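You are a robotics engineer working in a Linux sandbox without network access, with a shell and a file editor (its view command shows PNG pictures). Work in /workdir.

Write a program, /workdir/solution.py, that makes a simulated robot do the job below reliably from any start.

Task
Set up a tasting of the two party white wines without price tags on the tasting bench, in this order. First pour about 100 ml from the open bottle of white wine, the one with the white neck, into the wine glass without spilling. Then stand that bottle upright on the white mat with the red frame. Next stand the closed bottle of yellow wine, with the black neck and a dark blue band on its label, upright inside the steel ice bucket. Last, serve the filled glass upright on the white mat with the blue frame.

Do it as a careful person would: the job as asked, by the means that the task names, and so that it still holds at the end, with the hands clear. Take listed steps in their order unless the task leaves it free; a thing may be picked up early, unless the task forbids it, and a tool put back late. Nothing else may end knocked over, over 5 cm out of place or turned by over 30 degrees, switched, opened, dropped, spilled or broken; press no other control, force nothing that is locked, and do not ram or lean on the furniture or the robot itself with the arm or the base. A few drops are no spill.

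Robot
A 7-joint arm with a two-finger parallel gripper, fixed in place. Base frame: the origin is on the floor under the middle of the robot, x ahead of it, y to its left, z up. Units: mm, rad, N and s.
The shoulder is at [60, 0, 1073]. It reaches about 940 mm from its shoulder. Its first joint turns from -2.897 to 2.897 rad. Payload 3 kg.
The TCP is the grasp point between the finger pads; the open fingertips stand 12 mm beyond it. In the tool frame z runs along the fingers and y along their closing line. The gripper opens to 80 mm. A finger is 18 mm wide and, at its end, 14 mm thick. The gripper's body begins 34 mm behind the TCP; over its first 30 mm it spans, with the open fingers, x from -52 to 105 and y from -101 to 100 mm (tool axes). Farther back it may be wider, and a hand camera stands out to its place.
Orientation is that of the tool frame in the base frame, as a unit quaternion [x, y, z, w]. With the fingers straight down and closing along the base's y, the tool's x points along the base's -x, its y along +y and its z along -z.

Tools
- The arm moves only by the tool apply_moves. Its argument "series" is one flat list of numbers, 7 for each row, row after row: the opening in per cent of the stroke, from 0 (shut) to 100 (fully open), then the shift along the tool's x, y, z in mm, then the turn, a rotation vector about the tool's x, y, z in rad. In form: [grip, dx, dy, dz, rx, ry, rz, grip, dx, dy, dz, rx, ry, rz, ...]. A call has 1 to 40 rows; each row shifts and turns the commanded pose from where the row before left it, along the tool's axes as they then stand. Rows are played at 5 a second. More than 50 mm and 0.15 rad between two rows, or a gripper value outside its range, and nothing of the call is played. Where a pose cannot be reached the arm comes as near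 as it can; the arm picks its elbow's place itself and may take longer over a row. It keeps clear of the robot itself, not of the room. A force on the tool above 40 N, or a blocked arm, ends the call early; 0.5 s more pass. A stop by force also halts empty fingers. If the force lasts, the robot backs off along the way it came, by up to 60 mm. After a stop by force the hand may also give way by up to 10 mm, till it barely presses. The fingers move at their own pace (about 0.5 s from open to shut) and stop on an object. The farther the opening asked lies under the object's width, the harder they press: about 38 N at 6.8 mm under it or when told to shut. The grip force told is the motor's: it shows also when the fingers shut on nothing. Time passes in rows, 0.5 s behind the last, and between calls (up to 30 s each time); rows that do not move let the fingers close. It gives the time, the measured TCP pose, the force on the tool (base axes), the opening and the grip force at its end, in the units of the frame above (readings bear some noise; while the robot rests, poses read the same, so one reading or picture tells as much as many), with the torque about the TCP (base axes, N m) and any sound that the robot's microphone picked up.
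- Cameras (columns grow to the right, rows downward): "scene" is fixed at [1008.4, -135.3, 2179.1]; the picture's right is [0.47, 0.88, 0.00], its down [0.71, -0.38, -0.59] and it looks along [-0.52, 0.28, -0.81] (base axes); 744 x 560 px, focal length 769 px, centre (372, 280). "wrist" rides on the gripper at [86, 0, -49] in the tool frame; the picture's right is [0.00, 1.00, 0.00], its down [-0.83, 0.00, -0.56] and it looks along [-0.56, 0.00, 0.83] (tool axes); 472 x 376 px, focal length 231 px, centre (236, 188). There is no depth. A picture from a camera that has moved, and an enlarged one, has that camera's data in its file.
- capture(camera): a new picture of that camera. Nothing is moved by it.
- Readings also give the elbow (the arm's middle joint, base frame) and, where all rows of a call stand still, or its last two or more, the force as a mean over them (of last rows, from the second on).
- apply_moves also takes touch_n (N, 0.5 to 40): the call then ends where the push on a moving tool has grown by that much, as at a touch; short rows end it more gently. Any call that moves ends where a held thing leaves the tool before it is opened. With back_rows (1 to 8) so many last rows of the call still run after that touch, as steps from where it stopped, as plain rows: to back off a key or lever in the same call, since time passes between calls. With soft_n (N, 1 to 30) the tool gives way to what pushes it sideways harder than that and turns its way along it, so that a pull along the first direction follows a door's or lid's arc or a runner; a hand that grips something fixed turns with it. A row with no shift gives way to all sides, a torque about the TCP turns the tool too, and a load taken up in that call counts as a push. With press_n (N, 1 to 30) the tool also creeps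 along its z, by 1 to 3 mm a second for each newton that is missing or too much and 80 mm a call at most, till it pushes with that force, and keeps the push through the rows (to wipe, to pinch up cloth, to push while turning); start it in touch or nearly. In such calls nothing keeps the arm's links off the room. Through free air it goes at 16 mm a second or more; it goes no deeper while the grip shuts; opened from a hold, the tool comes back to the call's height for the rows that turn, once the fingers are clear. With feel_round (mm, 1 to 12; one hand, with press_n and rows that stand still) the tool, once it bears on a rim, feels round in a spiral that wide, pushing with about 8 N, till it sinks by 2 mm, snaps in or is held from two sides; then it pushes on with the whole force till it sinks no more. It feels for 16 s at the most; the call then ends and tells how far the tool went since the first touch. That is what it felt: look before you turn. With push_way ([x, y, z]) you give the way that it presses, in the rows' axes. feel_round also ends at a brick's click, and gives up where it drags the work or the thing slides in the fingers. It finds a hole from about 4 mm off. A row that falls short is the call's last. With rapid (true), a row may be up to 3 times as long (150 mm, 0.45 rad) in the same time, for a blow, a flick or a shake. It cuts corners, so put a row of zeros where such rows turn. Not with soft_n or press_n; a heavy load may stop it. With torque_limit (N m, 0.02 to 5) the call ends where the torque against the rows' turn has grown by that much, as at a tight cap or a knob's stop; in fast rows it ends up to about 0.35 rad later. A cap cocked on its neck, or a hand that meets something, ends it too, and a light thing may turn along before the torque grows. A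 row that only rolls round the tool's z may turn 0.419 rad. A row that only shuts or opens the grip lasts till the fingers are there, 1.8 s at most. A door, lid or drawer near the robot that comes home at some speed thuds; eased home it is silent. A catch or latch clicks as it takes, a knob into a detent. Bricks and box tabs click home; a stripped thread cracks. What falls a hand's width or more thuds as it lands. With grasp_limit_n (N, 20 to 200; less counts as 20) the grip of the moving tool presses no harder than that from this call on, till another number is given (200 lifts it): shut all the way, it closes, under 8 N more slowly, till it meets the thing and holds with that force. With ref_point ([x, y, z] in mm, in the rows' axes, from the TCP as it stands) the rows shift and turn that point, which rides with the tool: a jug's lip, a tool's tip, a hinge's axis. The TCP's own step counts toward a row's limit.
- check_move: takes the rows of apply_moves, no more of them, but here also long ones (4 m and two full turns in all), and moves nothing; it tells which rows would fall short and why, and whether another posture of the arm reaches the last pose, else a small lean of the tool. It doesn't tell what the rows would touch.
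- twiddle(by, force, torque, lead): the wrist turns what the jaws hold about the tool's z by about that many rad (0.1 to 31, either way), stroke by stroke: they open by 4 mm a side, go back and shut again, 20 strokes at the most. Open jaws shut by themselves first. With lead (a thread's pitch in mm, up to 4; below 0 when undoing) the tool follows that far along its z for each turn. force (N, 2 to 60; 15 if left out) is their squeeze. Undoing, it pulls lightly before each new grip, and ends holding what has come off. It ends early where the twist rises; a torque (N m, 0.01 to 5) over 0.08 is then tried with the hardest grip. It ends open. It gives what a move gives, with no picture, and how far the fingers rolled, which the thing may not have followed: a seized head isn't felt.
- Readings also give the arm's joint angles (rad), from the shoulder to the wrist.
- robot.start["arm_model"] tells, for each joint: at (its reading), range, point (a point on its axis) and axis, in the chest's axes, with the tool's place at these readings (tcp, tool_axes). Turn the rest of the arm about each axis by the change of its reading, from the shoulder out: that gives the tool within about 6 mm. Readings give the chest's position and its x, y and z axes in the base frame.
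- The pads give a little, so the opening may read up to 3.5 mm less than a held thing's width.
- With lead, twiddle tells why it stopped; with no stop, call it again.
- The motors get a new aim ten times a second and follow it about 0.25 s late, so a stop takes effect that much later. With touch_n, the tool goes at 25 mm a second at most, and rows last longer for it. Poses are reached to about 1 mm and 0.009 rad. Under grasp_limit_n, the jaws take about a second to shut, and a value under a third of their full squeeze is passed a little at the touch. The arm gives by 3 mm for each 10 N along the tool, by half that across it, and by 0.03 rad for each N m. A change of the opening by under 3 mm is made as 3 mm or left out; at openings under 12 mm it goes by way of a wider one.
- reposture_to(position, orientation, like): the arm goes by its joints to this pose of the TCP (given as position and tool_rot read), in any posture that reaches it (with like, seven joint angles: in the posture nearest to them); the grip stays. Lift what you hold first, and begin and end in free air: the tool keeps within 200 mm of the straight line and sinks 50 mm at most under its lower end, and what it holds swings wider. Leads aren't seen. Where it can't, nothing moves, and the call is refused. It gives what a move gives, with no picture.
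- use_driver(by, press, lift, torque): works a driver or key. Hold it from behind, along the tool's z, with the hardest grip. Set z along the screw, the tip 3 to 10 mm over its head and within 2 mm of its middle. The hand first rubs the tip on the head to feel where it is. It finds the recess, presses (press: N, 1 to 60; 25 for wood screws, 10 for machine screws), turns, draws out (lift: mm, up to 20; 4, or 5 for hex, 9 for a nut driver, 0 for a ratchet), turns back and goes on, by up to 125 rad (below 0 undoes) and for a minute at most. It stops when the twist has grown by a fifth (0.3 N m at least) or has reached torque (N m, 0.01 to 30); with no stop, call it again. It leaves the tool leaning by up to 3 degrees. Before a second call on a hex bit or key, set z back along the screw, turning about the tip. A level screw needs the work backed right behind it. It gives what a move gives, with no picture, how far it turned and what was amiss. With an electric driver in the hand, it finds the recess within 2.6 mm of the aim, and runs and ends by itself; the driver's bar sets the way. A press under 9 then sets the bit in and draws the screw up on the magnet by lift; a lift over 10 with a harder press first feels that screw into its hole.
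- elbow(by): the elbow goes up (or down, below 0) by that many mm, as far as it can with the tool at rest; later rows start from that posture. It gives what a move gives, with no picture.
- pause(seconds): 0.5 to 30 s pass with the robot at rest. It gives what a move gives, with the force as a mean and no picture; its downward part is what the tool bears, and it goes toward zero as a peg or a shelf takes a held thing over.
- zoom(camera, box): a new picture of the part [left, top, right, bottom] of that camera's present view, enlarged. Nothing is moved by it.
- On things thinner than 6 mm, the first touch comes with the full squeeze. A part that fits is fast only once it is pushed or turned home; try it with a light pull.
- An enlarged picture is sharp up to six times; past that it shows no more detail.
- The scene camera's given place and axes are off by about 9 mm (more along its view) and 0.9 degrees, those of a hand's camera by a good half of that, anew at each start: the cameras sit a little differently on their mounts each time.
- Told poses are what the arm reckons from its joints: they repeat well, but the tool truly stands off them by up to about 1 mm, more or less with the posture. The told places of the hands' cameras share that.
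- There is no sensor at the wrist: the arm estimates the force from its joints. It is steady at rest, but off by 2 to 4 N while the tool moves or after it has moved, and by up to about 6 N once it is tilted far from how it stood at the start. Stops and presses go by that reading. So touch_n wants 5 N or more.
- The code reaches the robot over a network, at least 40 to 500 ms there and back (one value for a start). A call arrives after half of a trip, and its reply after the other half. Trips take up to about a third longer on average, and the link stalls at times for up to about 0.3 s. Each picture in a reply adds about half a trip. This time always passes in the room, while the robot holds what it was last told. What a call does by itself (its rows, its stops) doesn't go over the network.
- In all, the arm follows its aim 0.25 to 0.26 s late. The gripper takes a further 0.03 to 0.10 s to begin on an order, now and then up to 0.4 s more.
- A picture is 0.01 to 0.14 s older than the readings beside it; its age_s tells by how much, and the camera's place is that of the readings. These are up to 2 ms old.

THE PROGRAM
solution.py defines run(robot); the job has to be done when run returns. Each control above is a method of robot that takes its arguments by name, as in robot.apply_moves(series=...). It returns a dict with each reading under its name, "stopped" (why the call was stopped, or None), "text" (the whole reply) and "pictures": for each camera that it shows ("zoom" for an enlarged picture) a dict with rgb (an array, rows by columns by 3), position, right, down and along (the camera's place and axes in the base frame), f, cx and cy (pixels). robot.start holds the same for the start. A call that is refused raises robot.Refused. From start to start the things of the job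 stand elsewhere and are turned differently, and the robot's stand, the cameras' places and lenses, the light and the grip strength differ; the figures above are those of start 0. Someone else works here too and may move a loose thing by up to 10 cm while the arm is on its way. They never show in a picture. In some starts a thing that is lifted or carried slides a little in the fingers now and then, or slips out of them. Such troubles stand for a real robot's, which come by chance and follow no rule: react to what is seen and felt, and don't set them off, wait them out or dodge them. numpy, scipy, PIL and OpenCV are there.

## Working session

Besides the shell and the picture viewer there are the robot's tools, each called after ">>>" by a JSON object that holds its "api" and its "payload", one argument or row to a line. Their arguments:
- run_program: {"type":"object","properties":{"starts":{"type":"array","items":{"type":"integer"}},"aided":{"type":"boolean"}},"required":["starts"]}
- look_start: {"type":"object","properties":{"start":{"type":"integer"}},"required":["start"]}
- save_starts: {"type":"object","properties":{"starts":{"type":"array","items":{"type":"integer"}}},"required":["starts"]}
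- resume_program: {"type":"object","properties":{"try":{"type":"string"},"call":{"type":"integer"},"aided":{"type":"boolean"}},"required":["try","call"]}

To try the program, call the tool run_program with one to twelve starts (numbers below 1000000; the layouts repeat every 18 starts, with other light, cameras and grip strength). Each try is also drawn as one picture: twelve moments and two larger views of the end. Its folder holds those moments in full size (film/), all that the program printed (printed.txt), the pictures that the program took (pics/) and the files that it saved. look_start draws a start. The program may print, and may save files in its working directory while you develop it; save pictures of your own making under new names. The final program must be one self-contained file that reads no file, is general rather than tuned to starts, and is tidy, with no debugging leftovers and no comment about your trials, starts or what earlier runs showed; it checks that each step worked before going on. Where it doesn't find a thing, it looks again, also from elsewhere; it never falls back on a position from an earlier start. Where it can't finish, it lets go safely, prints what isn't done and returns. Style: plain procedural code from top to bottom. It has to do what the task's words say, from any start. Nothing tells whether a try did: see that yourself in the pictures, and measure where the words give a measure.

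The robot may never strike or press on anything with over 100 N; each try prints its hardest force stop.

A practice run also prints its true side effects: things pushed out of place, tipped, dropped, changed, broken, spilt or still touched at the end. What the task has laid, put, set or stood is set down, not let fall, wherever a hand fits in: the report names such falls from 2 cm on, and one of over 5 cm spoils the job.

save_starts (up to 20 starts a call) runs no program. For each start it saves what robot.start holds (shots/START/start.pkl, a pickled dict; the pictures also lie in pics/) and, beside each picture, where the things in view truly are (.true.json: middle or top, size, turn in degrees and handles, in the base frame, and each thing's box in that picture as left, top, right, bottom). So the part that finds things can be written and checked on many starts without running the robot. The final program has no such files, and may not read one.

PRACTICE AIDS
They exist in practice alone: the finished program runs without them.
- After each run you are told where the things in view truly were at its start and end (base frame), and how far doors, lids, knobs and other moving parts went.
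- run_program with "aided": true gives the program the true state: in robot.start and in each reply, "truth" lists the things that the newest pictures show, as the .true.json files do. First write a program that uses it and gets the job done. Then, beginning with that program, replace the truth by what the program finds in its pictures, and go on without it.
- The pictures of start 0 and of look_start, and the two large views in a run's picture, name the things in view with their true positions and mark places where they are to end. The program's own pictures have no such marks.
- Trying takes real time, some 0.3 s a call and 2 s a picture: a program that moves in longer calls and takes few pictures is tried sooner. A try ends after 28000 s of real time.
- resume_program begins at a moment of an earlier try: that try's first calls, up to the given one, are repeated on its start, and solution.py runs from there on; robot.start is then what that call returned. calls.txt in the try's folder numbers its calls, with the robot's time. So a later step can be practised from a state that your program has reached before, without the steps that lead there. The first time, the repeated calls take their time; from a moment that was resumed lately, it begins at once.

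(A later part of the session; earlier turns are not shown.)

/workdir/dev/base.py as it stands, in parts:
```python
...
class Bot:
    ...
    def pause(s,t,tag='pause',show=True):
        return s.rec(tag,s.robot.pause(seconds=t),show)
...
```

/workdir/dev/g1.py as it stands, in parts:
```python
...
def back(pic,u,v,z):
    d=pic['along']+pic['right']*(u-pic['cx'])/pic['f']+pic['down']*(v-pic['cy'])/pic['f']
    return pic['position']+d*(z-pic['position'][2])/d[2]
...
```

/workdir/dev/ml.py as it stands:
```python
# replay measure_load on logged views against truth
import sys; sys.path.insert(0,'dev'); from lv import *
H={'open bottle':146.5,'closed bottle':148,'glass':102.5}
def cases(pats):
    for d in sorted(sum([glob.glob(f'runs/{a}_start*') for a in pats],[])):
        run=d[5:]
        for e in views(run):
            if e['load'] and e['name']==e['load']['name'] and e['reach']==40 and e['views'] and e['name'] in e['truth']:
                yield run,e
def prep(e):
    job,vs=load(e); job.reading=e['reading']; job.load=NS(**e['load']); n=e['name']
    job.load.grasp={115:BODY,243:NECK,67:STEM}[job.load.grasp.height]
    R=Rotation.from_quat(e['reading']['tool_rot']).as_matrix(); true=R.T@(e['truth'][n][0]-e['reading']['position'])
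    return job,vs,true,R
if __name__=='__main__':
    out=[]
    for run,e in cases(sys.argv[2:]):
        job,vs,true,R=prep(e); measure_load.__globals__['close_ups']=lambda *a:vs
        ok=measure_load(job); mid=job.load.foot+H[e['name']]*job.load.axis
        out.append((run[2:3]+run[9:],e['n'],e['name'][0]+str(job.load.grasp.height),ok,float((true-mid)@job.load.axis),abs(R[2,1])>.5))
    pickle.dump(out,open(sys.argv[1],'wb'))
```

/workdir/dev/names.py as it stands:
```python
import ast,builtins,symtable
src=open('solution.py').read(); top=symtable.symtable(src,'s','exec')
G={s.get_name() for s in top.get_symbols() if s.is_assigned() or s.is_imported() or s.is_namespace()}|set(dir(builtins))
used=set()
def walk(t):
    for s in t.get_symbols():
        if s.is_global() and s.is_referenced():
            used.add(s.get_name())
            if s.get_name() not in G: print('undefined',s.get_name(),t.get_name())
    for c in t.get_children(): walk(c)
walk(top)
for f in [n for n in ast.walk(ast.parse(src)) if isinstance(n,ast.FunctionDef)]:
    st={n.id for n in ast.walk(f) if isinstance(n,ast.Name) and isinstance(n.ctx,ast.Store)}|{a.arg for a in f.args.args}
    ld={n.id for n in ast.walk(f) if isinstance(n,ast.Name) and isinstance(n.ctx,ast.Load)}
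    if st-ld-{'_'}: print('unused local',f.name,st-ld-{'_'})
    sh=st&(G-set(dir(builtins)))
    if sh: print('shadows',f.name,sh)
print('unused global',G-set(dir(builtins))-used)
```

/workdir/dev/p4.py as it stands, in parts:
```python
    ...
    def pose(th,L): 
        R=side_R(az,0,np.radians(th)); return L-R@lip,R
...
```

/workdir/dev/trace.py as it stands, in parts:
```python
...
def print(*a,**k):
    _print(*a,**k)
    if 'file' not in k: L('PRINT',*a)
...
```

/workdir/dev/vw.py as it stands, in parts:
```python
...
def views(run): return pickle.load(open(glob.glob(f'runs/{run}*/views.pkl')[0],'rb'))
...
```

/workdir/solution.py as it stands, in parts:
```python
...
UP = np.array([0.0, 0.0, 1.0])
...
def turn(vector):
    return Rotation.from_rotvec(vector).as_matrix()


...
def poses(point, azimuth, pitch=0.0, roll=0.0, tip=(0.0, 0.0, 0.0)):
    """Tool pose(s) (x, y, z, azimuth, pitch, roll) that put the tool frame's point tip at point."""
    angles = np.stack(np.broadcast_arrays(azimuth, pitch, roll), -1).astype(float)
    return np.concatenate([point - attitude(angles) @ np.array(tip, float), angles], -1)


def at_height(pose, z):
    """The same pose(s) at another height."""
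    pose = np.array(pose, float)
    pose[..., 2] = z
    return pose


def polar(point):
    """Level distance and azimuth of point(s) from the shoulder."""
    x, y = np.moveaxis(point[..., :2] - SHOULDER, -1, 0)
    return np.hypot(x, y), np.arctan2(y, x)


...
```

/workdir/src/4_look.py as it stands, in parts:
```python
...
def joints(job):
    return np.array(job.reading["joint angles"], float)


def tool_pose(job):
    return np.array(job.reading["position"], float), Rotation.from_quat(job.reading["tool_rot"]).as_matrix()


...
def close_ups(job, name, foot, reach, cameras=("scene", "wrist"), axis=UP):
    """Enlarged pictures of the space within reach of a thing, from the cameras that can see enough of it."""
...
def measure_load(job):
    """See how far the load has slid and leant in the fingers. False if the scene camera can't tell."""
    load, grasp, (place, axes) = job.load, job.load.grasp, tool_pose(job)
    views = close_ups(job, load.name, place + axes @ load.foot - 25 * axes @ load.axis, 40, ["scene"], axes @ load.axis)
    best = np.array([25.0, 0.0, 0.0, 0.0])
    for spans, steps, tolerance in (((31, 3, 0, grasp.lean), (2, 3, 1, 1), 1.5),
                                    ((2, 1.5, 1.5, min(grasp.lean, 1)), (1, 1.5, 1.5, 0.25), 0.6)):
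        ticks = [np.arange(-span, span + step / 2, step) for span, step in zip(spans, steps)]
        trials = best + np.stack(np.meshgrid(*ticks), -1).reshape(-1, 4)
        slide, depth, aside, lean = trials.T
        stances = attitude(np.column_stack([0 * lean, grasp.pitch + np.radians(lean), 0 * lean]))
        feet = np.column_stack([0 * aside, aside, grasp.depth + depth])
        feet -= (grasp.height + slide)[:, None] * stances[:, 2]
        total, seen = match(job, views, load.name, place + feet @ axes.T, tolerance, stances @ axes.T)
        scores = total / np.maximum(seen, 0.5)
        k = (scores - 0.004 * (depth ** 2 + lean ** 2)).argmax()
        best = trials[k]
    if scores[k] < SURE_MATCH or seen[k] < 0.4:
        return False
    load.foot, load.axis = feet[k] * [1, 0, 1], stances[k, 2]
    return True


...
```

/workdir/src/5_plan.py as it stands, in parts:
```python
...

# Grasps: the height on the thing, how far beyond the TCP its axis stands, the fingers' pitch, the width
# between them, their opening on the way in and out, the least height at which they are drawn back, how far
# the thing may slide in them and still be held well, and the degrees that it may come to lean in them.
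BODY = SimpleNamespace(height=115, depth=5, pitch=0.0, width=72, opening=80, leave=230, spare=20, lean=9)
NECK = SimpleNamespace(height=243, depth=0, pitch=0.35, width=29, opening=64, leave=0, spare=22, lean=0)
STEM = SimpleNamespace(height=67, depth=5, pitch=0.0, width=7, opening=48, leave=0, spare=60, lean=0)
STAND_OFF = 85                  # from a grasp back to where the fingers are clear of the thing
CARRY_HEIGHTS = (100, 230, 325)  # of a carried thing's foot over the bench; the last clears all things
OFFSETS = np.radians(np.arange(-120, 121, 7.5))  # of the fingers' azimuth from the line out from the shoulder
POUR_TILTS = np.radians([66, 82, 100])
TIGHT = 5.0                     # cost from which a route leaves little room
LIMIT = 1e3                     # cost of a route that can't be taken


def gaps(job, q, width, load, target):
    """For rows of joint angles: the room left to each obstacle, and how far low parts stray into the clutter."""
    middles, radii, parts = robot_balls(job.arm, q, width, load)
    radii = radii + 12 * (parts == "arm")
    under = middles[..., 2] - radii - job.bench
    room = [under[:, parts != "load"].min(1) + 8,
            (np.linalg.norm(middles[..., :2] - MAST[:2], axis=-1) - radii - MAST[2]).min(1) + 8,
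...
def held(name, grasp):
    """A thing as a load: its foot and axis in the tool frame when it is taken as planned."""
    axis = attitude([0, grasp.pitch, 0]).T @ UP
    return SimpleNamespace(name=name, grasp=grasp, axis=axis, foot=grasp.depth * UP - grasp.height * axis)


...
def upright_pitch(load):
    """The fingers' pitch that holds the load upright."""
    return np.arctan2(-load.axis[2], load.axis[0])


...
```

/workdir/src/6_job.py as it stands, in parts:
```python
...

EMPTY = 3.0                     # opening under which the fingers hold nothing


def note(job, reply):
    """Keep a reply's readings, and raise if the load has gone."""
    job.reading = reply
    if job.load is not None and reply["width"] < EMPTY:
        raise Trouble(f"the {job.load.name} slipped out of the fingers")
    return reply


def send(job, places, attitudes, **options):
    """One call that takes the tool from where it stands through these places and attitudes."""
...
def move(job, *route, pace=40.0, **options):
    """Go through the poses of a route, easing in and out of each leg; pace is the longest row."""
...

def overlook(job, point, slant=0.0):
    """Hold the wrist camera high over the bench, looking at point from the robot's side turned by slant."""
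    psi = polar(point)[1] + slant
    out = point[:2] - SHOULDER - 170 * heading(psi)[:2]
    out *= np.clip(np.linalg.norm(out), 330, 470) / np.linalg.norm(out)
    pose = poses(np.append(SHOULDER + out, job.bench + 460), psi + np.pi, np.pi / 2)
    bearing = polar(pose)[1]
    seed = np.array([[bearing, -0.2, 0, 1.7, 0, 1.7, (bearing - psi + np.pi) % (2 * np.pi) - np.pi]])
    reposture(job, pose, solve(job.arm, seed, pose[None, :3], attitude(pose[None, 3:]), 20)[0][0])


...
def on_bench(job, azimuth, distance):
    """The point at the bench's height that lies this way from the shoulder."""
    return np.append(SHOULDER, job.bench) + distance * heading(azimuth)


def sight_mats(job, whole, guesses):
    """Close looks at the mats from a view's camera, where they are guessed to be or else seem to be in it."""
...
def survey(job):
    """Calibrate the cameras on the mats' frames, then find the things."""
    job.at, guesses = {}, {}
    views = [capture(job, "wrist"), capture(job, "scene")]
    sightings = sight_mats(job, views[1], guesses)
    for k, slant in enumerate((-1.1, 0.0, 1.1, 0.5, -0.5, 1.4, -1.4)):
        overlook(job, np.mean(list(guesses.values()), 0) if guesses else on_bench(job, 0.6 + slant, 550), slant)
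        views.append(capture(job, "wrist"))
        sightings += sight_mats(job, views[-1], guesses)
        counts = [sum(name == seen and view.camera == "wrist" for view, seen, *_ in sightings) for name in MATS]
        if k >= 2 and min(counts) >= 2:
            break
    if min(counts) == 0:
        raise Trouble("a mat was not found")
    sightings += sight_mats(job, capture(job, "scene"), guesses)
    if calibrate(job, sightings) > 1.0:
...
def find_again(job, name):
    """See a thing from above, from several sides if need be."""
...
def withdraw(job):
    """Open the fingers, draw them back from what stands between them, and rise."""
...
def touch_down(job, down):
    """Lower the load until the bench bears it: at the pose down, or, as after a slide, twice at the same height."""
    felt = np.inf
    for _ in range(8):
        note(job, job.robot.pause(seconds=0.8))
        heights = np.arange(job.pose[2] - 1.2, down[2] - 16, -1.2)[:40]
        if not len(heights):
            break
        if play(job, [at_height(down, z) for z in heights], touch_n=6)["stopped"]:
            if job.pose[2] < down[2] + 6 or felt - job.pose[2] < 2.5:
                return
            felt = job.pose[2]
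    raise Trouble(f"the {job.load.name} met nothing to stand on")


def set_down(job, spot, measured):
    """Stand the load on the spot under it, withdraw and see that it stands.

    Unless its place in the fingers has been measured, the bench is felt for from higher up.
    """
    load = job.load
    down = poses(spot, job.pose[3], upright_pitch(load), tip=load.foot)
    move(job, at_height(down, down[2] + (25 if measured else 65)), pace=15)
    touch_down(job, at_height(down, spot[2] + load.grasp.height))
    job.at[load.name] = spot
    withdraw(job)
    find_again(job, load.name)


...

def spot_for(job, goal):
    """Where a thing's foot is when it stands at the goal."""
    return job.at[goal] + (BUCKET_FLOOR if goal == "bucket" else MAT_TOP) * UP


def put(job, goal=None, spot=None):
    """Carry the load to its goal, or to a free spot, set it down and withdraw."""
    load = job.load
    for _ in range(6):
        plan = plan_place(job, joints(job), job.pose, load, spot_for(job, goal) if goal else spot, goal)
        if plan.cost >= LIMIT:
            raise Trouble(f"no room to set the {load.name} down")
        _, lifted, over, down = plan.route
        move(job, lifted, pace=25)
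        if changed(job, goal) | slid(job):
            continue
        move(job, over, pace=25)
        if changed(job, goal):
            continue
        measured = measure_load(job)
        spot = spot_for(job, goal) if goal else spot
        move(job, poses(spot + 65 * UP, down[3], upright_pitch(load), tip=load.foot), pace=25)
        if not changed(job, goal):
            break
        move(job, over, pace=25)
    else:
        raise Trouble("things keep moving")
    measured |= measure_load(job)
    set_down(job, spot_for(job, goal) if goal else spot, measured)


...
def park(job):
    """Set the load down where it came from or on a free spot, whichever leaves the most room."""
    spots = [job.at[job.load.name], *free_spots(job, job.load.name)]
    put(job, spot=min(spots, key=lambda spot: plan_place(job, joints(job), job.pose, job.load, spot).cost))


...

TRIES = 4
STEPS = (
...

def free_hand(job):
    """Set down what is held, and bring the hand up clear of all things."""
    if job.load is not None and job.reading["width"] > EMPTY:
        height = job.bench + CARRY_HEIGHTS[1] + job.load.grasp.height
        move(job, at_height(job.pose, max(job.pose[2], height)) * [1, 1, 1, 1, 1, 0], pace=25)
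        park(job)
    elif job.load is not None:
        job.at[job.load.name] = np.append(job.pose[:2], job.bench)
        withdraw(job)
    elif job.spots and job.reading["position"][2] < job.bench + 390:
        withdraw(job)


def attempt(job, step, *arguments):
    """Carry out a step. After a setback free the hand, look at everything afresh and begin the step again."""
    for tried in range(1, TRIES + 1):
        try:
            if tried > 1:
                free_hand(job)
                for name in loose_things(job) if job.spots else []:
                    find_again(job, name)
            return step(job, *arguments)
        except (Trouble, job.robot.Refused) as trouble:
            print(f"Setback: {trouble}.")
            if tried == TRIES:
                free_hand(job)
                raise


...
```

```bash
cd /workdir && python dev/ml.py /tmp/ml_old.pkl 021 025 027 029 && python - <<'E'
p='src/5_plan.py'
s=open(p).read()
old=s[s.index("# Grasps: the height"):s.index("STAND_OFF = 85")]
new='''BODY = SimpleNamespace(
    height=115,                 # of the fingers on the thing
    depth=5,                    # of its axis beyond the TCP
    pitch=0.0,                  # of the fingers
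    width=72,                   # between them
    lost=66,                    # width under which they no longer hold it there
    opening=80,                 # on the way in and out
    leave=230,                  # least height at which they are drawn back
    spare=20,                   # how far the thing may slide in them and still be held well
    slide=85,                   # how far it can slide at most
    lean=9)                     # degrees that it may come to lean in them
NECK = SimpleNamespace(
    height=243, depth=0, pitch=0.35, width=29, lost=3, opening=64, leave=0, spare=22, slide=55, lean=0)
STEM = SimpleNamespace(
    height=67, depth=5, pitch=0.0, width=7, lost=3, opening=48, leave=0, spare=60, slide=55, lean=0)
CAUGHT = SimpleNamespace(**{**vars(NECK), "depth": BODY.depth, "pitch": BODY.pitch})  # after a slip off the body
'''
s=s.replace(old,new); open(p,'w').write(s)

p='src/4_look.py'
s=open(p).read()
old=s[s.index("    views = close_ups(job, load.name, place + axes @ load.foot"):s.index("                                    ((2, 1.5, 1.5")]
new='''    views = close_ups(job, load.name, place + axes @ load.foot - 25 * axes @ load.axis, 40, ["scene"], axes @ load.axis)
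    best = np.array([grasp.slide / 2 - 2, 0.0, 0.0, 0.0])
    for spans, steps, tolerance in (((grasp.slide / 2 + 4, 3, 0, grasp.lean), (2, 3, 1, 1), 1.5),
'''
s=s.replace(old,new); open(p,'w').write(s)

p='src/6_job.py'
s=open(p).read()
def rep(a,b):
    global s
    assert s.count(a)==1,(a,s.count(a)); s=s.replace(a,b)
rep('''EMPTY = 3.0                     # opening under which the fingers hold nothing


''','')
rep('''reply["width"] < EMPTY:''','''reply["width"] < job.load.grasp.lost:''')
rep('''def overlook(job''','''def unwind(job):
    """From a posture with the elbow swung aside: hand high to the front, wrist unrolled, elbow up."""
    place, axes = tool_pose(job)
    distance, bearing = polar(place)
    swing = np.clip(bearing, -1.0, 1.0) - bearing
    roll = job.arm.range[6].mean() - joints(job)[6]
    stages = np.linspace([bearing, distance, place[2] - job.bench, 0], [bearing + swing, 490, 460, swing - roll], 41)
    places = [on_bench(job, azimuth, reach) + height * UP for azimuth, reach, height, _ in stages[1:]]
    note(job, send(job, places, turn(stages[1:, 3:] * UP) @ axes))
    note(job, job.robot.elbow(by=200))


def overlook(job''')
rep('''    sightings = sight_mats(job, views[1], guesses)
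''','''    sightings = sight_mats(job, views[1], guesses)
    if abs(joints(job)[2]) > 0.8:
        unwind(job)
''')
old=s[s.index('def set_down('):s.index('def spot_for(')]
rep(old,'''def set_down(job, spot, measured=False):
    """Stand the load on the spot under it, withdraw and see that it stands.

    Unless its place in the fingers has been measured, the bench is felt for from higher up.
    """
    load = job.load
    down, level = poses(spot, job.pose[3], upright_pitch(load), tip=load.foot), spot[2] + load.grasp.height
    move(job, at_height(down, down[2] + 25 if measured else level + load.grasp.slide + 10), pace=15)
    touch_down(job, at_height(down, level))
    job.at[load.name] = spot
    withdraw(job)
    find_again(job, load.name)


def holds_well(job):
    """Lift the load and look at it. If it has slid far, or to where it is slimmer, stand it back."""
    load, foot, width = job.load, job.load.foot, job.reading["width"]
    move(job, at_height(job.pose, job.pose[2] + CARRY_HEIGHTS[0]), pace=25)
    measure_load(job)
    if np.linalg.norm(load.foot - foot) < load.grasp.spare and width - job.reading["width"] < 1.6:
        return True
    print(f"Setback: the {load.name} slid in the fingers.")
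    set_down(job, job.at[load.name])
    return False


''')
rep("move(job, poses(spot + 65 * UP, down[3], upright_pitch(load), tip=load.foot), pace=25)",
    "move(job, poses(spot + (load.grasp.slide + 10) * UP, down[3], upright_pitch(load), tip=load.foot), pace=25)")
rep("    for _ in range(8):\n        note(job, job.robot.pause(seconds=0.8))","    for _ in range(10):\n        note(job, job.robot.pause(seconds=0.8))")
old=s[s.index('def free_hand('):s.index('def attempt(')]
rep(old,'''def free_hand(job):
    """Set down what is held, and bring the hand up clear of all things.

    A bottle that has slipped until the fingers are on its shoulder stands already. One that they have
    caught by the neck may hang a little, so it is lowered where it is.
    """
    load, width = job.load, job.reading["width"]
    if load is not None and width >= load.grasp.lost:
        height = job.bench + CARRY_HEIGHTS[1] + load.grasp.height
        move(job, at_height(job.pose, max(job.pose[2], height)) * [1, 1, 1, 1, 1, 0], pace=25)
        park(job)
    elif load is not None:
        job.at[load.name] = np.append(job.pose[:2], job.bench)
        if abs(width - CAUGHT.width) < 7 and job.pose[2] > job.bench + CAUGHT.height:
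            job.load = held(load.name, CAUGHT)
            touch_down(job, at_height(job.pose, job.bench + CAUGHT.height))
        withdraw(job)
    elif job.spots and job.reading["position"][2] < job.bench + 390:
        withdraw(job)


''')
rep("TRIES = 4","TRIES = 5")
open(p,'w').write(s)
E
./mk.sh final; python dev/names.py | grep -v shadows; awk 'length>120' solution.py; grep -n EMPTY solution.py dev/trace.py; python dev/ml.py /tmp/ml_new.pkl 021 025 027 029; python - <<'E'
import pickle,numpy as np
a=pickle.load(open('/tmp/ml_old.pkl','rb')); b=pickle.load(open('/tmp/ml_new.pkl','rb'))
for n,x in (('old',a),('new',b)):
    e=np.array([r[4] for r in x if r[3]]); print(n,len(x),len(e),np.percentile(abs(e),[50,90,99,100]).round(1))
for r,s in zip(a,b):
    if r[3]!=s[3] or abs(r[4]-s[4])>3 or (s[3] and abs(s[4])>6): print(r,s[3:5])
E
```

```text
unused global {'run'}
old 431 400 [ 1.4  4.1  9.9 23.4]
new 431 400 [ 1.4  4.2  9.9 23.4]
('182', 246, 'o115', True, 1.2223366275624383, np.False_) (True, 7.225251539261555)
('189', 214, 'o243', True, -8.983810254793427, np.False_) (True, -8.983810254793427)
('5104', 172, 'o115', True, 7.38718638041942, np.False_) (True, 7.38718638041942)
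('575', 199, 'c243', True, 18.604028037791434, np.False_) (True, 18.604028037791434)
('575', 222, 'c243', True, 6.50186658849278, np.False_) (True, 6.50186658849278)
('575', 267, 'c243', True, 15.284322387330308, np.False_) (True, 15.284322387330308)
('575', 340, 'c243', True, 8.882700675366904, np.False_) (True, 8.882700675366904)
('575', 357, 'c243', True, 7.677842664354713, np.False_) (True, 7.677842664354713)
('582', 165, 'o115', True, 8.975603915529142, np.False_) (True, 8.975603915529142)
('589', 208, 'o243', True, 8.427714219199805, np.False_) (True, 8.427714219199805)
('589', 214, 'o243', True, 23.448103520269115, np.False_) (True, 23.448103520269115)
('7103', 212, 'c243', True, -6.166854848031983, np.False_) (True, -6.166854848031983)
('7117', 76, 'o115', True, 7.764597261178021, np.False_) (True, 7.764597261178021)
('7117', 167, 'o115', True, 9.912769319075677, np.False_) (True, 9.912769319075677)
('7117', 174, 'o115', True, 10.973307587914025, np.False_) (True, 10.973307587914025)
('7117', 195, 'o115', True, 9.679328846420935, np.False_) (True, 9.679328846420935)
('9125', 158, 'o115', True, -6.927593496110053, np.False_) (True, -6.927593496110053)
('9125', 286, 'c243', True, 8.993122030099604, np.False_) (True, 8.993122030099604)
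('9133', 63, 'o115', True, 9.684266418722252, np.False_) (True, 9.684266418722252)
('9133', 195, 'c243', True, -6.283750594871036, np.False_) (True, -6.283750594871036)
('9133', 208, 'c243', True, -8.49969807856907, np.False_) (True, -8.49969807856907)
```

```bash
cd /workdir && ls && wc -l solution.py src/*.py && cat mk.sh
```

```text
dev
mk.sh
pics
runs
shots
solution.py
src
src_old1
start0
  1281 solution.py
    53 src/1_head.py
   121 src/2_arm.py
   229 src/3_vision.py
   200 src/4_look.py
   191 src/5_plan.py
   487 src/6_job.py
  2562 total
#!/bin/sh
cd /workdir; cat src/[1-6]_*.py > solution.py; [ "$1" = final ] || cat dev/trace.py >> solution.py
[ "$1" = inject ] && sed -i 's/^INJECT=0/INJECT=1/' solution.py
python -c "exec(open('solution.py').read())"; rm -f trace.txt; python -m pyflakes solution.py 2>/dev/null | head
```

```bash
cd /workdir && sed -n 1,420p solution.py
```

```text
"""Wine tasting: pour 100 ml, then set the two bottles and the glass in their places.

Lengths are in mm, angles in rad, volumes in ml. Heights of shapes count from their foot.
"""
from types import SimpleNamespace

import cv2
import numpy as np
from scipy.ndimage import gaussian_filter1d
from scipy.optimize import least_squares
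from scipy.spatial.transform import Rotation

UP = np.array([0.0, 0.0, 1.0])
BENCH_GUESS = 930.0             # first guess of the bench's height; the survey measures it
MAT_FRAME = 39.05               # from a mat's middle to the middle of its printed frame
MAT_TOP = 1.5
BUCKET_FLOOR = 4.0
MATS = ("red mat", "blue mat")

# profile: (height, radius) of the outline. rings: (height, radius, half angle of the visible arc).
# The fine ones show only from near. solids: (radius, top) of cylinders that enclose the thing.
SHAPES = {
    "bucket": dict(
        profile=[(0, 77.5), (175, 88.7), (190, 89.0)],
        levels=[*range(15, 170, 20)],
        rings=[(189, 90.0, np.pi), (0, 78.0, 1.2)],
        solids=[(104, 192)]),
    "open bottle": dict(
        profile=[(6, 37.3), (186, 37.3), (200, 34.5), (210, 27.5), (218, 20.0), (226, 16.0),
                 (238, 14.8), (275, 15.0), (277, 12.6), (293, 12.6)],
        levels=[*range(12, 190, 16), 196, 205, 214, 232, 243, 250, 257, 264, 271, 283, 289],
        rings=[(2, 36.0, 1.2), (239, 15.0, 1.2), (276, 15.0, 1.2), (293, 12.0, np.pi)],
        solids=[(37.5, 205), (28, 222), (16, 294)]),
    "closed bottle": dict(
        profile=[(6, 37.3), (184, 37.3), (200, 33.0), (210, 26.0), (220, 17.5), (228, 15.0),
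                 (238, 14.6), (296, 14.8)],
        levels=[*range(12, 190, 16), 196, 205, 214, 232, *range(242, 295, 7)],
        rings=[(2, 36.0, 1.2), (238, 14.6, 1.2), (296, 11.5, np.pi)],
        solids=[(37.5, 205), (28, 222), (16, 297)]),
    "glass": dict(
        profile=[(15, 3.8), (82, 3.8), (90, 10.0), (100, 20.0), (110, 29.0), (120, 35.0), (130, 38.5),
                 (140, 39.8), (150, 39.4), (160, 38.2), (170, 37.0), (185, 35.0), (205, 31.5)],
        levels=[*range(114, 200, 8)],
        rings=[(205, 31.0, np.pi)],
        fine_levels=[25, 35, 45, 55, 65, 75, 98, 106],
        fine_rings=[(1.5, 37.0, np.pi)],
        solids=[(41, 206)]),
}


class Trouble(Exception):
    """A step can't be done as things stand, or didn't work."""


# ---------------------------------------------------------------- the arm's model

# Balls (x, y, z, radius) that enclose the hand and the wrist, in the tool frame.
HAND_BALLS = np.array(
    [(0, y, -55, 23) for y in np.linspace(-81, 81, 7)]
    + [(0, y, -80, 33) for y in np.linspace(-74, 74, 5)]
    + [(0, 100, -95, 20), (0, 70, -125, 25), (10, -75, -130, 35), (-33, 0, -52, 20), (55, 0, -78, 16),
       (90, 0, -62, 22), (0, 0, -120, 47), (0, 0, -160, 47), (0, 0, -200, 51), (0, 0, -235, 51)], float)
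# Balls (back along the forearm, out along the wrist's axis, radius), from the wrist's middle.
FOREARM_BALLS = np.array(
    [(0, -15, 52), (0, 30, 54), (0, 78, 54), (60, 80, 48), (125, 72, 46), (190, 45, 58), (255, 0, 62),
     (320, 0, 62), (384, 0, 62)], float)
MAST = (-166.0, 169.0, 28.0)    # x, y and radius of the camera mast on the robot's stand
SHOULDER = np.array([60.0, 0.0])
LEVEL_TOOL = np.array([[0.0, 0.0, 1.0], [0.0, -1.0, 0.0], [1.0, 0.0, 0.0]])


def turn(vector):
    return Rotation.from_rotvec(vector).as_matrix()


def heading(angle):
    """Level unit vector(s) with this azimuth."""
    return np.stack([np.cos(angle), np.sin(angle), np.zeros_like(angle)], -1)


def attitude(angles):
    """Tool axes for (azimuth, pitch, roll): fingers along the azimuth and pitched down, the camera on top."""
    return Rotation.from_euler("ZYX", angles).as_matrix() @ LEVEL_TOOL


def poses(point, azimuth, pitch=0.0, roll=0.0, tip=(0.0, 0.0, 0.0)):
    """Tool pose(s) (x, y, z, azimuth, pitch, roll) that put the tool frame's point tip at point."""
    angles = np.stack(np.broadcast_arrays(azimuth, pitch, roll), -1).astype(float)
    return np.concatenate([point - attitude(angles) @ np.array(tip, float), angles], -1)


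def at_height(pose, z):
    """The same pose(s) at another height."""
    pose = np.array(pose, float)
    pose[..., 2] = z
    return pose


def polar(point):
    """Level distance and azimuth of point(s) from the shoulder."""
    x, y = np.moveaxis(point[..., :2] - SHOULDER, -1, 0)
    return np.hypot(x, y), np.arctan2(y, x)


def arm_model(start):
    model, chest = start["arm_model"], np.array(start["chest position"], float)
    axes = np.array(model["axis"], float)
    axes /= np.linalg.norm(axes, axis=1, keepdims=True)
    return SimpleNamespace(
        at=np.array(model["at"]), range=np.array(model["range"]), points=np.array(model["point"]) + chest,
        axes=axes, skews=np.array([np.cross(np.eye(3), a) for a in axes]), tcp=np.array(model["tcp"]) + chest,
        tool=Rotation.from_matrix(np.array(model["tool_axes"]).T).as_matrix())


def forward(arm, q):
    """For rows of joint angles: the TCP, the tool's axes, and each joint's point and axis."""
    rot, shift = np.tile(np.eye(3), (len(q), 1, 1)), np.zeros((len(q), 3))
    points, axes = [], []
    for i, skew in enumerate(arm.skews):
        points.append(rot @ arm.points[i] + shift)
        axes.append(rot @ arm.axes[i])
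        angle = (q[:, i] - arm.at[i])[:, None, None]
        rot = rot @ (np.eye(3) + np.sin(angle) * skew + (1 - np.cos(angle)) * (skew @ skew))
        shift = points[-1] - rot @ arm.points[i]
    return rot @ arm.tcp + shift, rot @ arm.tool, np.stack(points, 1), np.stack(axes, 1)


def solve(arm, q, place, rot, rounds, relax=0.0):
    """Joint angles near q for the tool pose(s), and how far each still misses.

    With relax, the spare freedom draws the joints away from their limits.
    """
    middle, half = arm.range.mean(1), np.ptp(arm.range, axis=1) / 2
    for k in range(rounds + 1):
        tcp, tool, points, axes = forward(arm, q)
        twist = Rotation.from_matrix(rot @ tool.transpose(0, 2, 1)).as_rotvec()
        miss = np.hstack([(place - tcp) / 300, twist])
        if k == rounds:
            return q, np.linalg.norm(miss, axis=1)
        jac = np.concatenate([np.cross(axes, tcp[:, None] - points) / 300, axes], 2)
        inverse = jac @ np.linalg.inv(jac.transpose(0, 2, 1) @ jac + 1e-3 * np.eye(6))
        pull = -(relax if k < rounds - 3 else 0.0) * ((q - middle) / half) ** 3
        step = pull + (inverse @ (miss[..., None] - jac.transpose(0, 2, 1) @ pull[..., None]))[..., 0]
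        step *= np.minimum(1, 0.4 / (np.abs(step).max(1, keepdims=True) + 1e-9))
        q = np.clip(q + step, arm.range[:, 0], arm.range[:, 1])


def shape_balls(name):
    """Heights and radii of balls on a thing's axis that fill its outline."""
    heights, radii = np.array(SHAPES[name]["profile"]).T
    if name == "bucket":
        return np.array([70.0, 100.0, 130.0]), np.array([78.0, 88.0, 90.0])
    if name == "glass":
        return np.array([5.0, 60.0, 135.0, 175.0]), np.array([37.0, 8.0, 41.0, 38.0])
    at = np.array([20, 45, 70, 95, 120, 145, 165, 183, 222, 240, 260, 280], float)
    return at, np.interp(at, heights, radii)


def robot_balls(arm, q, width, load=None):
    """Balls round the robot for rows of joint angles: middles, radii and the part that each is of."""
    tcp, tool, points, axes = forward(arm, q)
    fingers = [(0, side * (width / 2 + out), z, 12) for side in (-1, 1) for out, z in ((8, 1), (14, -20))]
    riding, parts = np.vstack([HAND_BALLS, fingers]), ["hand"] * (len(HAND_BALLS) + 4)
    if load is not None:
        heights, radii = shape_balls(load.name)
        riding = np.vstack([riding, np.column_stack([load.foot + heights[:, None] * load.axis, radii])])
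        parts += ["load"] * len(radii)
    forearm = (points[:, 4:5] - FOREARM_BALLS[:, :1] * axes[:, 4:5] + FOREARM_BALLS[:, 1:2] * axes[:, 5:6])
    upper = points[:, 1:2] + np.array([[0], [0.3], [0.6], [0.85]]) * (points[:, 2:3] - points[:, 1:2])
    elbow = points[:, 3:4] + np.array([[-35], [35]]) * axes[:, 3:4]
    middles = np.concatenate([tcp[:, None] + riding[:, :3] @ tool.transpose(0, 2, 1), forearm, upper, elbow], 1)
    radii = np.concatenate([riding[:, 3], FOREARM_BALLS[:, 2], [85, 68, 62, 60, 60, 60]])
    return middles, radii, np.array(parts + ["arm"] * (len(radii) - len(parts)))


# ---------------------------------------------------------------- pictures

def make_view(job, picture, camera):
    """A picture with its camera's data and the robot's own bulk at that time."""
    middles, radii, parts = robot_balls(job.arm, joints(job)[None], job.reading["width"], job.load)
    return SimpleNamespace(
        camera=camera, rgb=np.asarray(picture["rgb"], np.float32), origin=np.array(picture["position"], float),
        axes=np.column_stack([picture["right"], picture["down"], picture["along"]]), f=picture["f"],
        centre=np.array([picture["cx"], picture["cy"]]) - 0.5, balls=np.column_stack([middles[0], radii]),
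        owners=np.where(parts == "load", job.load.name if job.load else "", "robot"))


def frame(job, view):
    """The camera's place and axes, corrected for how it sits on its mount."""
    fix = job.fix[view.camera]
    return view.origin + view.axes @ fix[:3], view.axes @ turn(fix[3:])


def project(job, view, points):
    """Pixels and depths of points."""
    origin, axes = frame(job, view)
    local = (points - origin.astype(points.dtype)) @ axes.astype(points.dtype)
    depth = np.maximum(local[..., 2], 1.0)
    return local[..., :2] * (view.f / depth)[..., None] + view.centre.astype(points.dtype), depth


def rays(job, view, pixels):
    """The camera's place and, for each pixel, the step along its ray per unit of depth."""
    origin, axes = frame(job, view)
    flat = (pixels - view.centre) / view.f
    return origin, np.concatenate([flat, np.ones_like(flat[..., :1])], -1) @ axes.T


def sample(image, pixels):
    """An image's values at an (n, m, 2) array of pixels; zero outside it."""
    return cv2.remap(image, np.ascontiguousarray(pixels, np.float32), None, cv2.INTER_LINEAR)


def free_depth(job, view, but):
    """For each pixel, the depth of the robot or of a thing other than the one named; an empty glass is clear."""
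    balls = [view.balls[view.owners != but]]
    for name, foot in job.at.items():
        if name not in (but, *MATS, *view.owners) and (name != "glass" or job.poured):
            heights, radii = shape_balls(name)
            balls.append(np.column_stack([foot + heights[:, None] * UP, radii]))
    balls = np.vstack(balls)
    rows, columns = view.rgb.shape[:2]
    pixels = np.stack(np.meshgrid(np.arange(1.5, columns, 4), np.arange(1.5, rows, 4)), -1)
    origin, steps = rays(job, view, pixels)
    length = np.linalg.norm(steps, axis=-1, keepdims=True)
    offsets = balls[:, :3] - origin
    outside = (offsets ** 2).sum(1) - (balls[:, 3] + 2) ** 2
    along = steps / length @ offsets.T
    depth = np.where((along > 0) & (outside > 0) & (along ** 2 > outside), along / length, 1e4).min(-1)
    depth = cv2.resize(depth.astype(np.float32), (columns, rows), interpolation=cv2.INTER_NEAREST)
    depth[:2] = depth[-2:] = depth[:, :2] = depth[:, -2:] = 0
    return depth


def in_sight(job, view, name, points):
    """Which of an (n, m, 3) array of points on a thing the view shows."""
    pixels, depth = project(job, view, points)
    return sample(free_depth(job, view, name), pixels) > depth


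# ---------------------------------------------------------------- mats and calibration

def frame_colour(rgb, name):
    """How strongly each pixel has the colour of this mat's frame."""
    red, green, blue = np.moveaxis(np.log(rgb + 12), -1, 0)
    return red - green if name == "red mat" else blue - red


def find_mat(job, views, name, middle, span):
    """The best match for a mat within span of middle: its score, foot and yaw."""
    ticks = np.arange(-span - 50, span + 51, 2, dtype=np.float32)
    x, y = np.meshgrid(middle[0] + ticks, middle[1] + ticks)
    plane = np.stack([x, y, np.full_like(x, job.bench + MAT_TOP)], -1).astype(np.float32)
    ridges, seen = np.zeros(x.shape, np.float32), np.zeros(x.shape, np.float32)
    for view in views:
        rgb, visible = sample(view.rgb, project(job, view, plane)[0]), in_sight(job, view, name, plane)
        tint = cv2.morphologyEx(frame_colour(rgb, name), cv2.MORPH_TOPHAT, np.ones((7, 7)))
        dark = cv2.morphologyEx(np.log(rgb[..., 1] + 12), cv2.MORPH_BLACKHAT, np.ones((7, 7)))
        ridges += np.clip(np.minimum(tint, dark) / 0.25 - 0.2, 0, 1) * visible
        seen += visible
    u, v = np.meshgrid(np.arange(-60, 61, 2), np.arange(-60, 61, 2))
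    best = (0.0, np.append(middle[:2], job.bench), 0.0)
    for yaw in np.radians(np.arange(0, 90, 5)):
        reach = np.maximum(abs(u * np.cos(yaw) + v * np.sin(yaw)), abs(v * np.cos(yaw) - u * np.sin(yaw)))
        band = (abs(reach - MAT_FRAME) < 2).astype(np.float32)
        beside = (abs(abs(reach - MAT_FRAME) - 7.5) < 1.5).astype(np.float32)
        band, beside = band / band.sum(), beside / beside.sum()
        score = cv2.filter2D(ridges, -1, band - beside) / np.maximum(cv2.filter2D(seen, -1, band), 0.5)
        score = score[25:-25, 25:-25]
        i, j = np.unravel_index(score.argmax(), score.shape)
        if score[i, j] > best[0]:
            best = (float(score[i, j]), np.array([x[0, j + 25], y[i + 25, 0], job.bench], float), yaw)
    return best


def frame_pixels(job, view, name, foot, yaw):
    """Pixels on the middle line of a mat's frame, and the azimuth of the side that each is on."""
    sides = np.repeat(yaw + np.arange(4) * np.pi / 2, 9)
    along = np.tile(np.linspace(-26, 26, 9), 4)[:, None]
    across = MAT_FRAME + np.arange(-10, 10.01, 0.2)
    points = foot + MAT_TOP * UP + along * heading(sides + np.pi / 2)
    points = points[:, None] + across[:, None] * heading(sides)[:, None]
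    pixels, visible = project(job, view, points)[0], in_sight(job, view, name, points).all(1)
    shade = gaussian_filter1d(np.log(sample(view.rgb, pixels)[..., 1] + 12), 3, axis=1)
    dip = gaussian_filter1d(np.minimum(shade[:, :-44], shade[:, 44:]) - shade[:, 22:-22], 2, axis=1)
    good = visible & (dip.max(1) > 0.25)
    return pixels[np.arange(len(sides)), dip.argmax(1) + 22][good], sides[good]


def calibrate(job, sightings):
    """Fit both cameras' mounting errors, the bench's height and the mats to (view, mat, foot, yaw) sightings."""
    marks = [(view, MATS.index(name), *frame_pixels(job, view, name, foot, yaw)) for view, name, foot, yaw in sightings]
    first = [next((*foot[:2], yaw) for _, seen, foot, yaw in sightings if seen == name) for name in MATS]

    def misfit(values):
        job.fix = {"wrist": values[:6], "scene": values[6:12]}
        errors = [values[:12] / np.repeat([4, 0.008, 10, 0.016], 3) * 0.3, [(values[12] - BENCH_GUESS) * 0.3]]
        for view, k, pixels, sides in marks:
            x, y, yaw = values[13 + 3 * k:16 + 3 * k]
            origin, steps = rays(job, view, pixels)
            points = origin + steps * ((values[12] + MAT_TOP - origin[2]) / steps[:, 2:])
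            outward = heading(yaw + np.round((sides - yaw) / (np.pi / 2)) * np.pi / 2)
            errors.append((((points - [x, y, 0]) * outward).sum(1) - MAT_FRAME) / 3)
        return np.concatenate(errors)

    values = np.concatenate([np.zeros(12), [job.bench], *first])
    for loss, scale in (("soft_l1", 1.0), ("cauchy", 0.3)):
        values = least_squares(misfit, values, loss=loss, f_scale=scale, x_scale="jac").x
    error = 3 * np.median(abs(misfit(values)[13:]))
    job.bench = values[12]
    for k, name in enumerate(MATS):
        job.at[name] = np.array([*values[13 + 3 * k:15 + 3 * k], job.bench])
    return error


# ---------------------------------------------------------------- round things

def outline(name, eyes, near):
    """In a thing's own frame: points on its outline as seen from each of the eyes, and normals across it."""
    shape = SHAPES[name]
    heights, radii = np.array(shape["profile"]).T
    z = np.tile(shape["levels"] + near * shape.get("fine_levels", []), 2).astype(float)
    r = np.interp(z, heights, radii)
    slope = (np.interp(z + 1, heights, radii) - np.interp(z - 1, heights, radii)) / 2
    facing = np.arctan2(eyes[:, 1:2], eyes[:, :1])
    cosine = (r + slope * (eyes[:, 2:] - z)) / np.hypot(eyes[:, :1], eyes[:, 1:2])
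    outward = heading(facing + np.repeat([-1, 1], len(z) // 2) * np.arccos(np.clip(cosine, -1, 1)))
    points = [outward * r[:, None] + z[:, None] * UP]
    normals = [(outward - slope[:, None] * UP) * (abs(cosine) < 1)[..., None]]
    for height, radius, arc in shape["rings"] + near * shape.get("fine_rings", []):
        count = int(arc * np.sqrt(radius) * 1.4)
        angles = facing + (np.arange(count) + 0.5 - count / 2) * 2 * arc / count
        points.append(heading(angles) * radius + height * UP)
        normals.append(np.cross(heading(angles + np.pi / 2), points[-1] - eyes[:, None]))
    return np.concatenate(points, 1), np.concatenate(normals, 1)


def edge_field(view, blur):
    """Strength and doubled direction of the edges round each pixel, saturating at clear edges."""
    image = cv2.GaussianBlur(np.log(view.rgb + 15), (0, 0), max(0.6, 0.35 * blur))
    gx, gy = cv2.Sobel(image, -1, 1, 0) / 8, cv2.Sobel(image, -1, 0, 1) / 8
    tensor = np.stack([(gx * gx - gy * gy).sum(-1), (2 * gx * gy).sum(-1), (gx * gx + gy * gy).sum(-1)], -1)
    tensor = cv2.GaussianBlur(tensor, (0, 0), blur)
    return tensor[..., :2] / (tensor[..., 2:] + (0.08 / max(blur, 1.0)) ** 2)


def colour_cues(name, rgb):
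    """(heights on the axis, map of the pixels that suit the thing there) for a bottle's colours."""
    red, green, blue = np.moveaxis(cv2.GaussianBlur(rgb, (0, 0), 1.0), -1, 0)
    bright, dull = np.maximum(np.maximum(red, green), blue), np.minimum(np.minimum(red, green), blue)
    if name == "open bottle":
        return [((30, 60, 90, 120, 150, 180, 200), (green > 0.8 * red) & (blue < 0.55 * green) & (green > 20)),
                ((246, 254, 262), (dull > 0.6 * bright) & (bright > 60))]
    if name == "closed bottle":
        return [((30, 60, 90, 120, 150, 180), (green < 0.85 * red) & (blue < 0.5 * green) & (red > 35)),
                ((245, 255, 265, 275), (bright < 75) & (bright - dull < 25))]
    return []


def match(job, views, name, feet, tolerance, stances=np.eye(3)):
    """How well the views show the thing at each of the feet, and how many whole views' worth that rests on.

    The rows of a stance are the thing's own axes.
    """
    total, seen = np.zeros(len(feet)), np.zeros(len(feet))
    stances = np.broadcast_to(stances, (len(feet), 3, 3))
    for view in views:
        origin, axes = frame(job, view)
        distance = np.linalg.norm((feet + 150 * stances[:, 2]).mean(0) - origin)
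        field = edge_field(view, max(0.8, max(tolerance / distance, 0.001) * view.f))
        free, cues = free_depth(job, view, name), colour_cues(name, view.rgb)
        for first in range(0, len(feet), 4000):
            part = slice(first, first + 4000)
            foot, stance = feet[part, None], stances[part]
            points, normals = outline(name, ((origin - foot) * stance).sum(-1), bool(distance < 300))
            pixels, depth = project(job, view, foot + points @ stance)
            nx, ny, _ = np.moveaxis(normals @ (stance @ axes), -1, 0)
            visible = (sample(free, pixels) > depth) & (nx * nx + ny * ny > 1e-9)
            edges = sample(field, pixels)
            fit = (edges[..., 0] * (nx * nx - ny * ny) + edges[..., 1] * 2 * nx * ny) / (nx * nx + ny * ny + 1e-9)
            score = (fit * visible).mean(1)
            for heights, suits in cues:
                pixels, depth = project(job, view, foot + np.array(heights)[:, None] * stance[:, 2:])
                hits = (sample(suits.astype(np.float32), pixels) - 0.6) * (sample(free, pixels) > depth)
                score += 0.25 * hits.mean(1)
            total[part] += score
            seen[part] += visible.mean(1)
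    return total, seen


def grid(middle, span, step):
    """Level grid of places within span of middle."""
    ticks = np.arange(-span, span + step / 2, step)
    offsets = np.stack(np.meshgrid(ticks, ticks, [0.0]), -1).reshape(-1, 3)
    return middle + offsets[np.linalg.norm(offsets, axis=1) <= span]


def far_wall(foot, eye, levels, count):
    """Points on arcs at these levels on the wall of the glass that is farthest from eye."""
    angles = np.arctan2(*(foot - eye)[1::-1]) + np.linspace(-1.1, 1.1, count)
    radii = np.interp(levels, *np.array(SHAPES["glass"]["profile"]).T) - 1.5
    return foot + levels[:, None, None] * UP + radii[:, None, None] * heading(angles)


# ---------------------------------------------------------------- looking

GOOD_MATCH = 0.42               # score of a thing's outline from which it counts as found
SURE_MATCH = 0.5                # the same for a thing in the fingers
GOOD_MAT = 0.5
LEVELS = np.arange(100, 175, 0.5)
# Where the wine's edge shows on the far wall of the glass, and what the glass then holds.
GLASS_LEVELS = (108, 113, 118, 123, 128, 133, 138, 143, 171)
GLASS_VOLUMES = (8, 17, 30, 46, 64, 84, 106, 128, 245)


def joints(job):
    return np.array(job.reading["joint angles"], float)


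def tool_pose(job):
```

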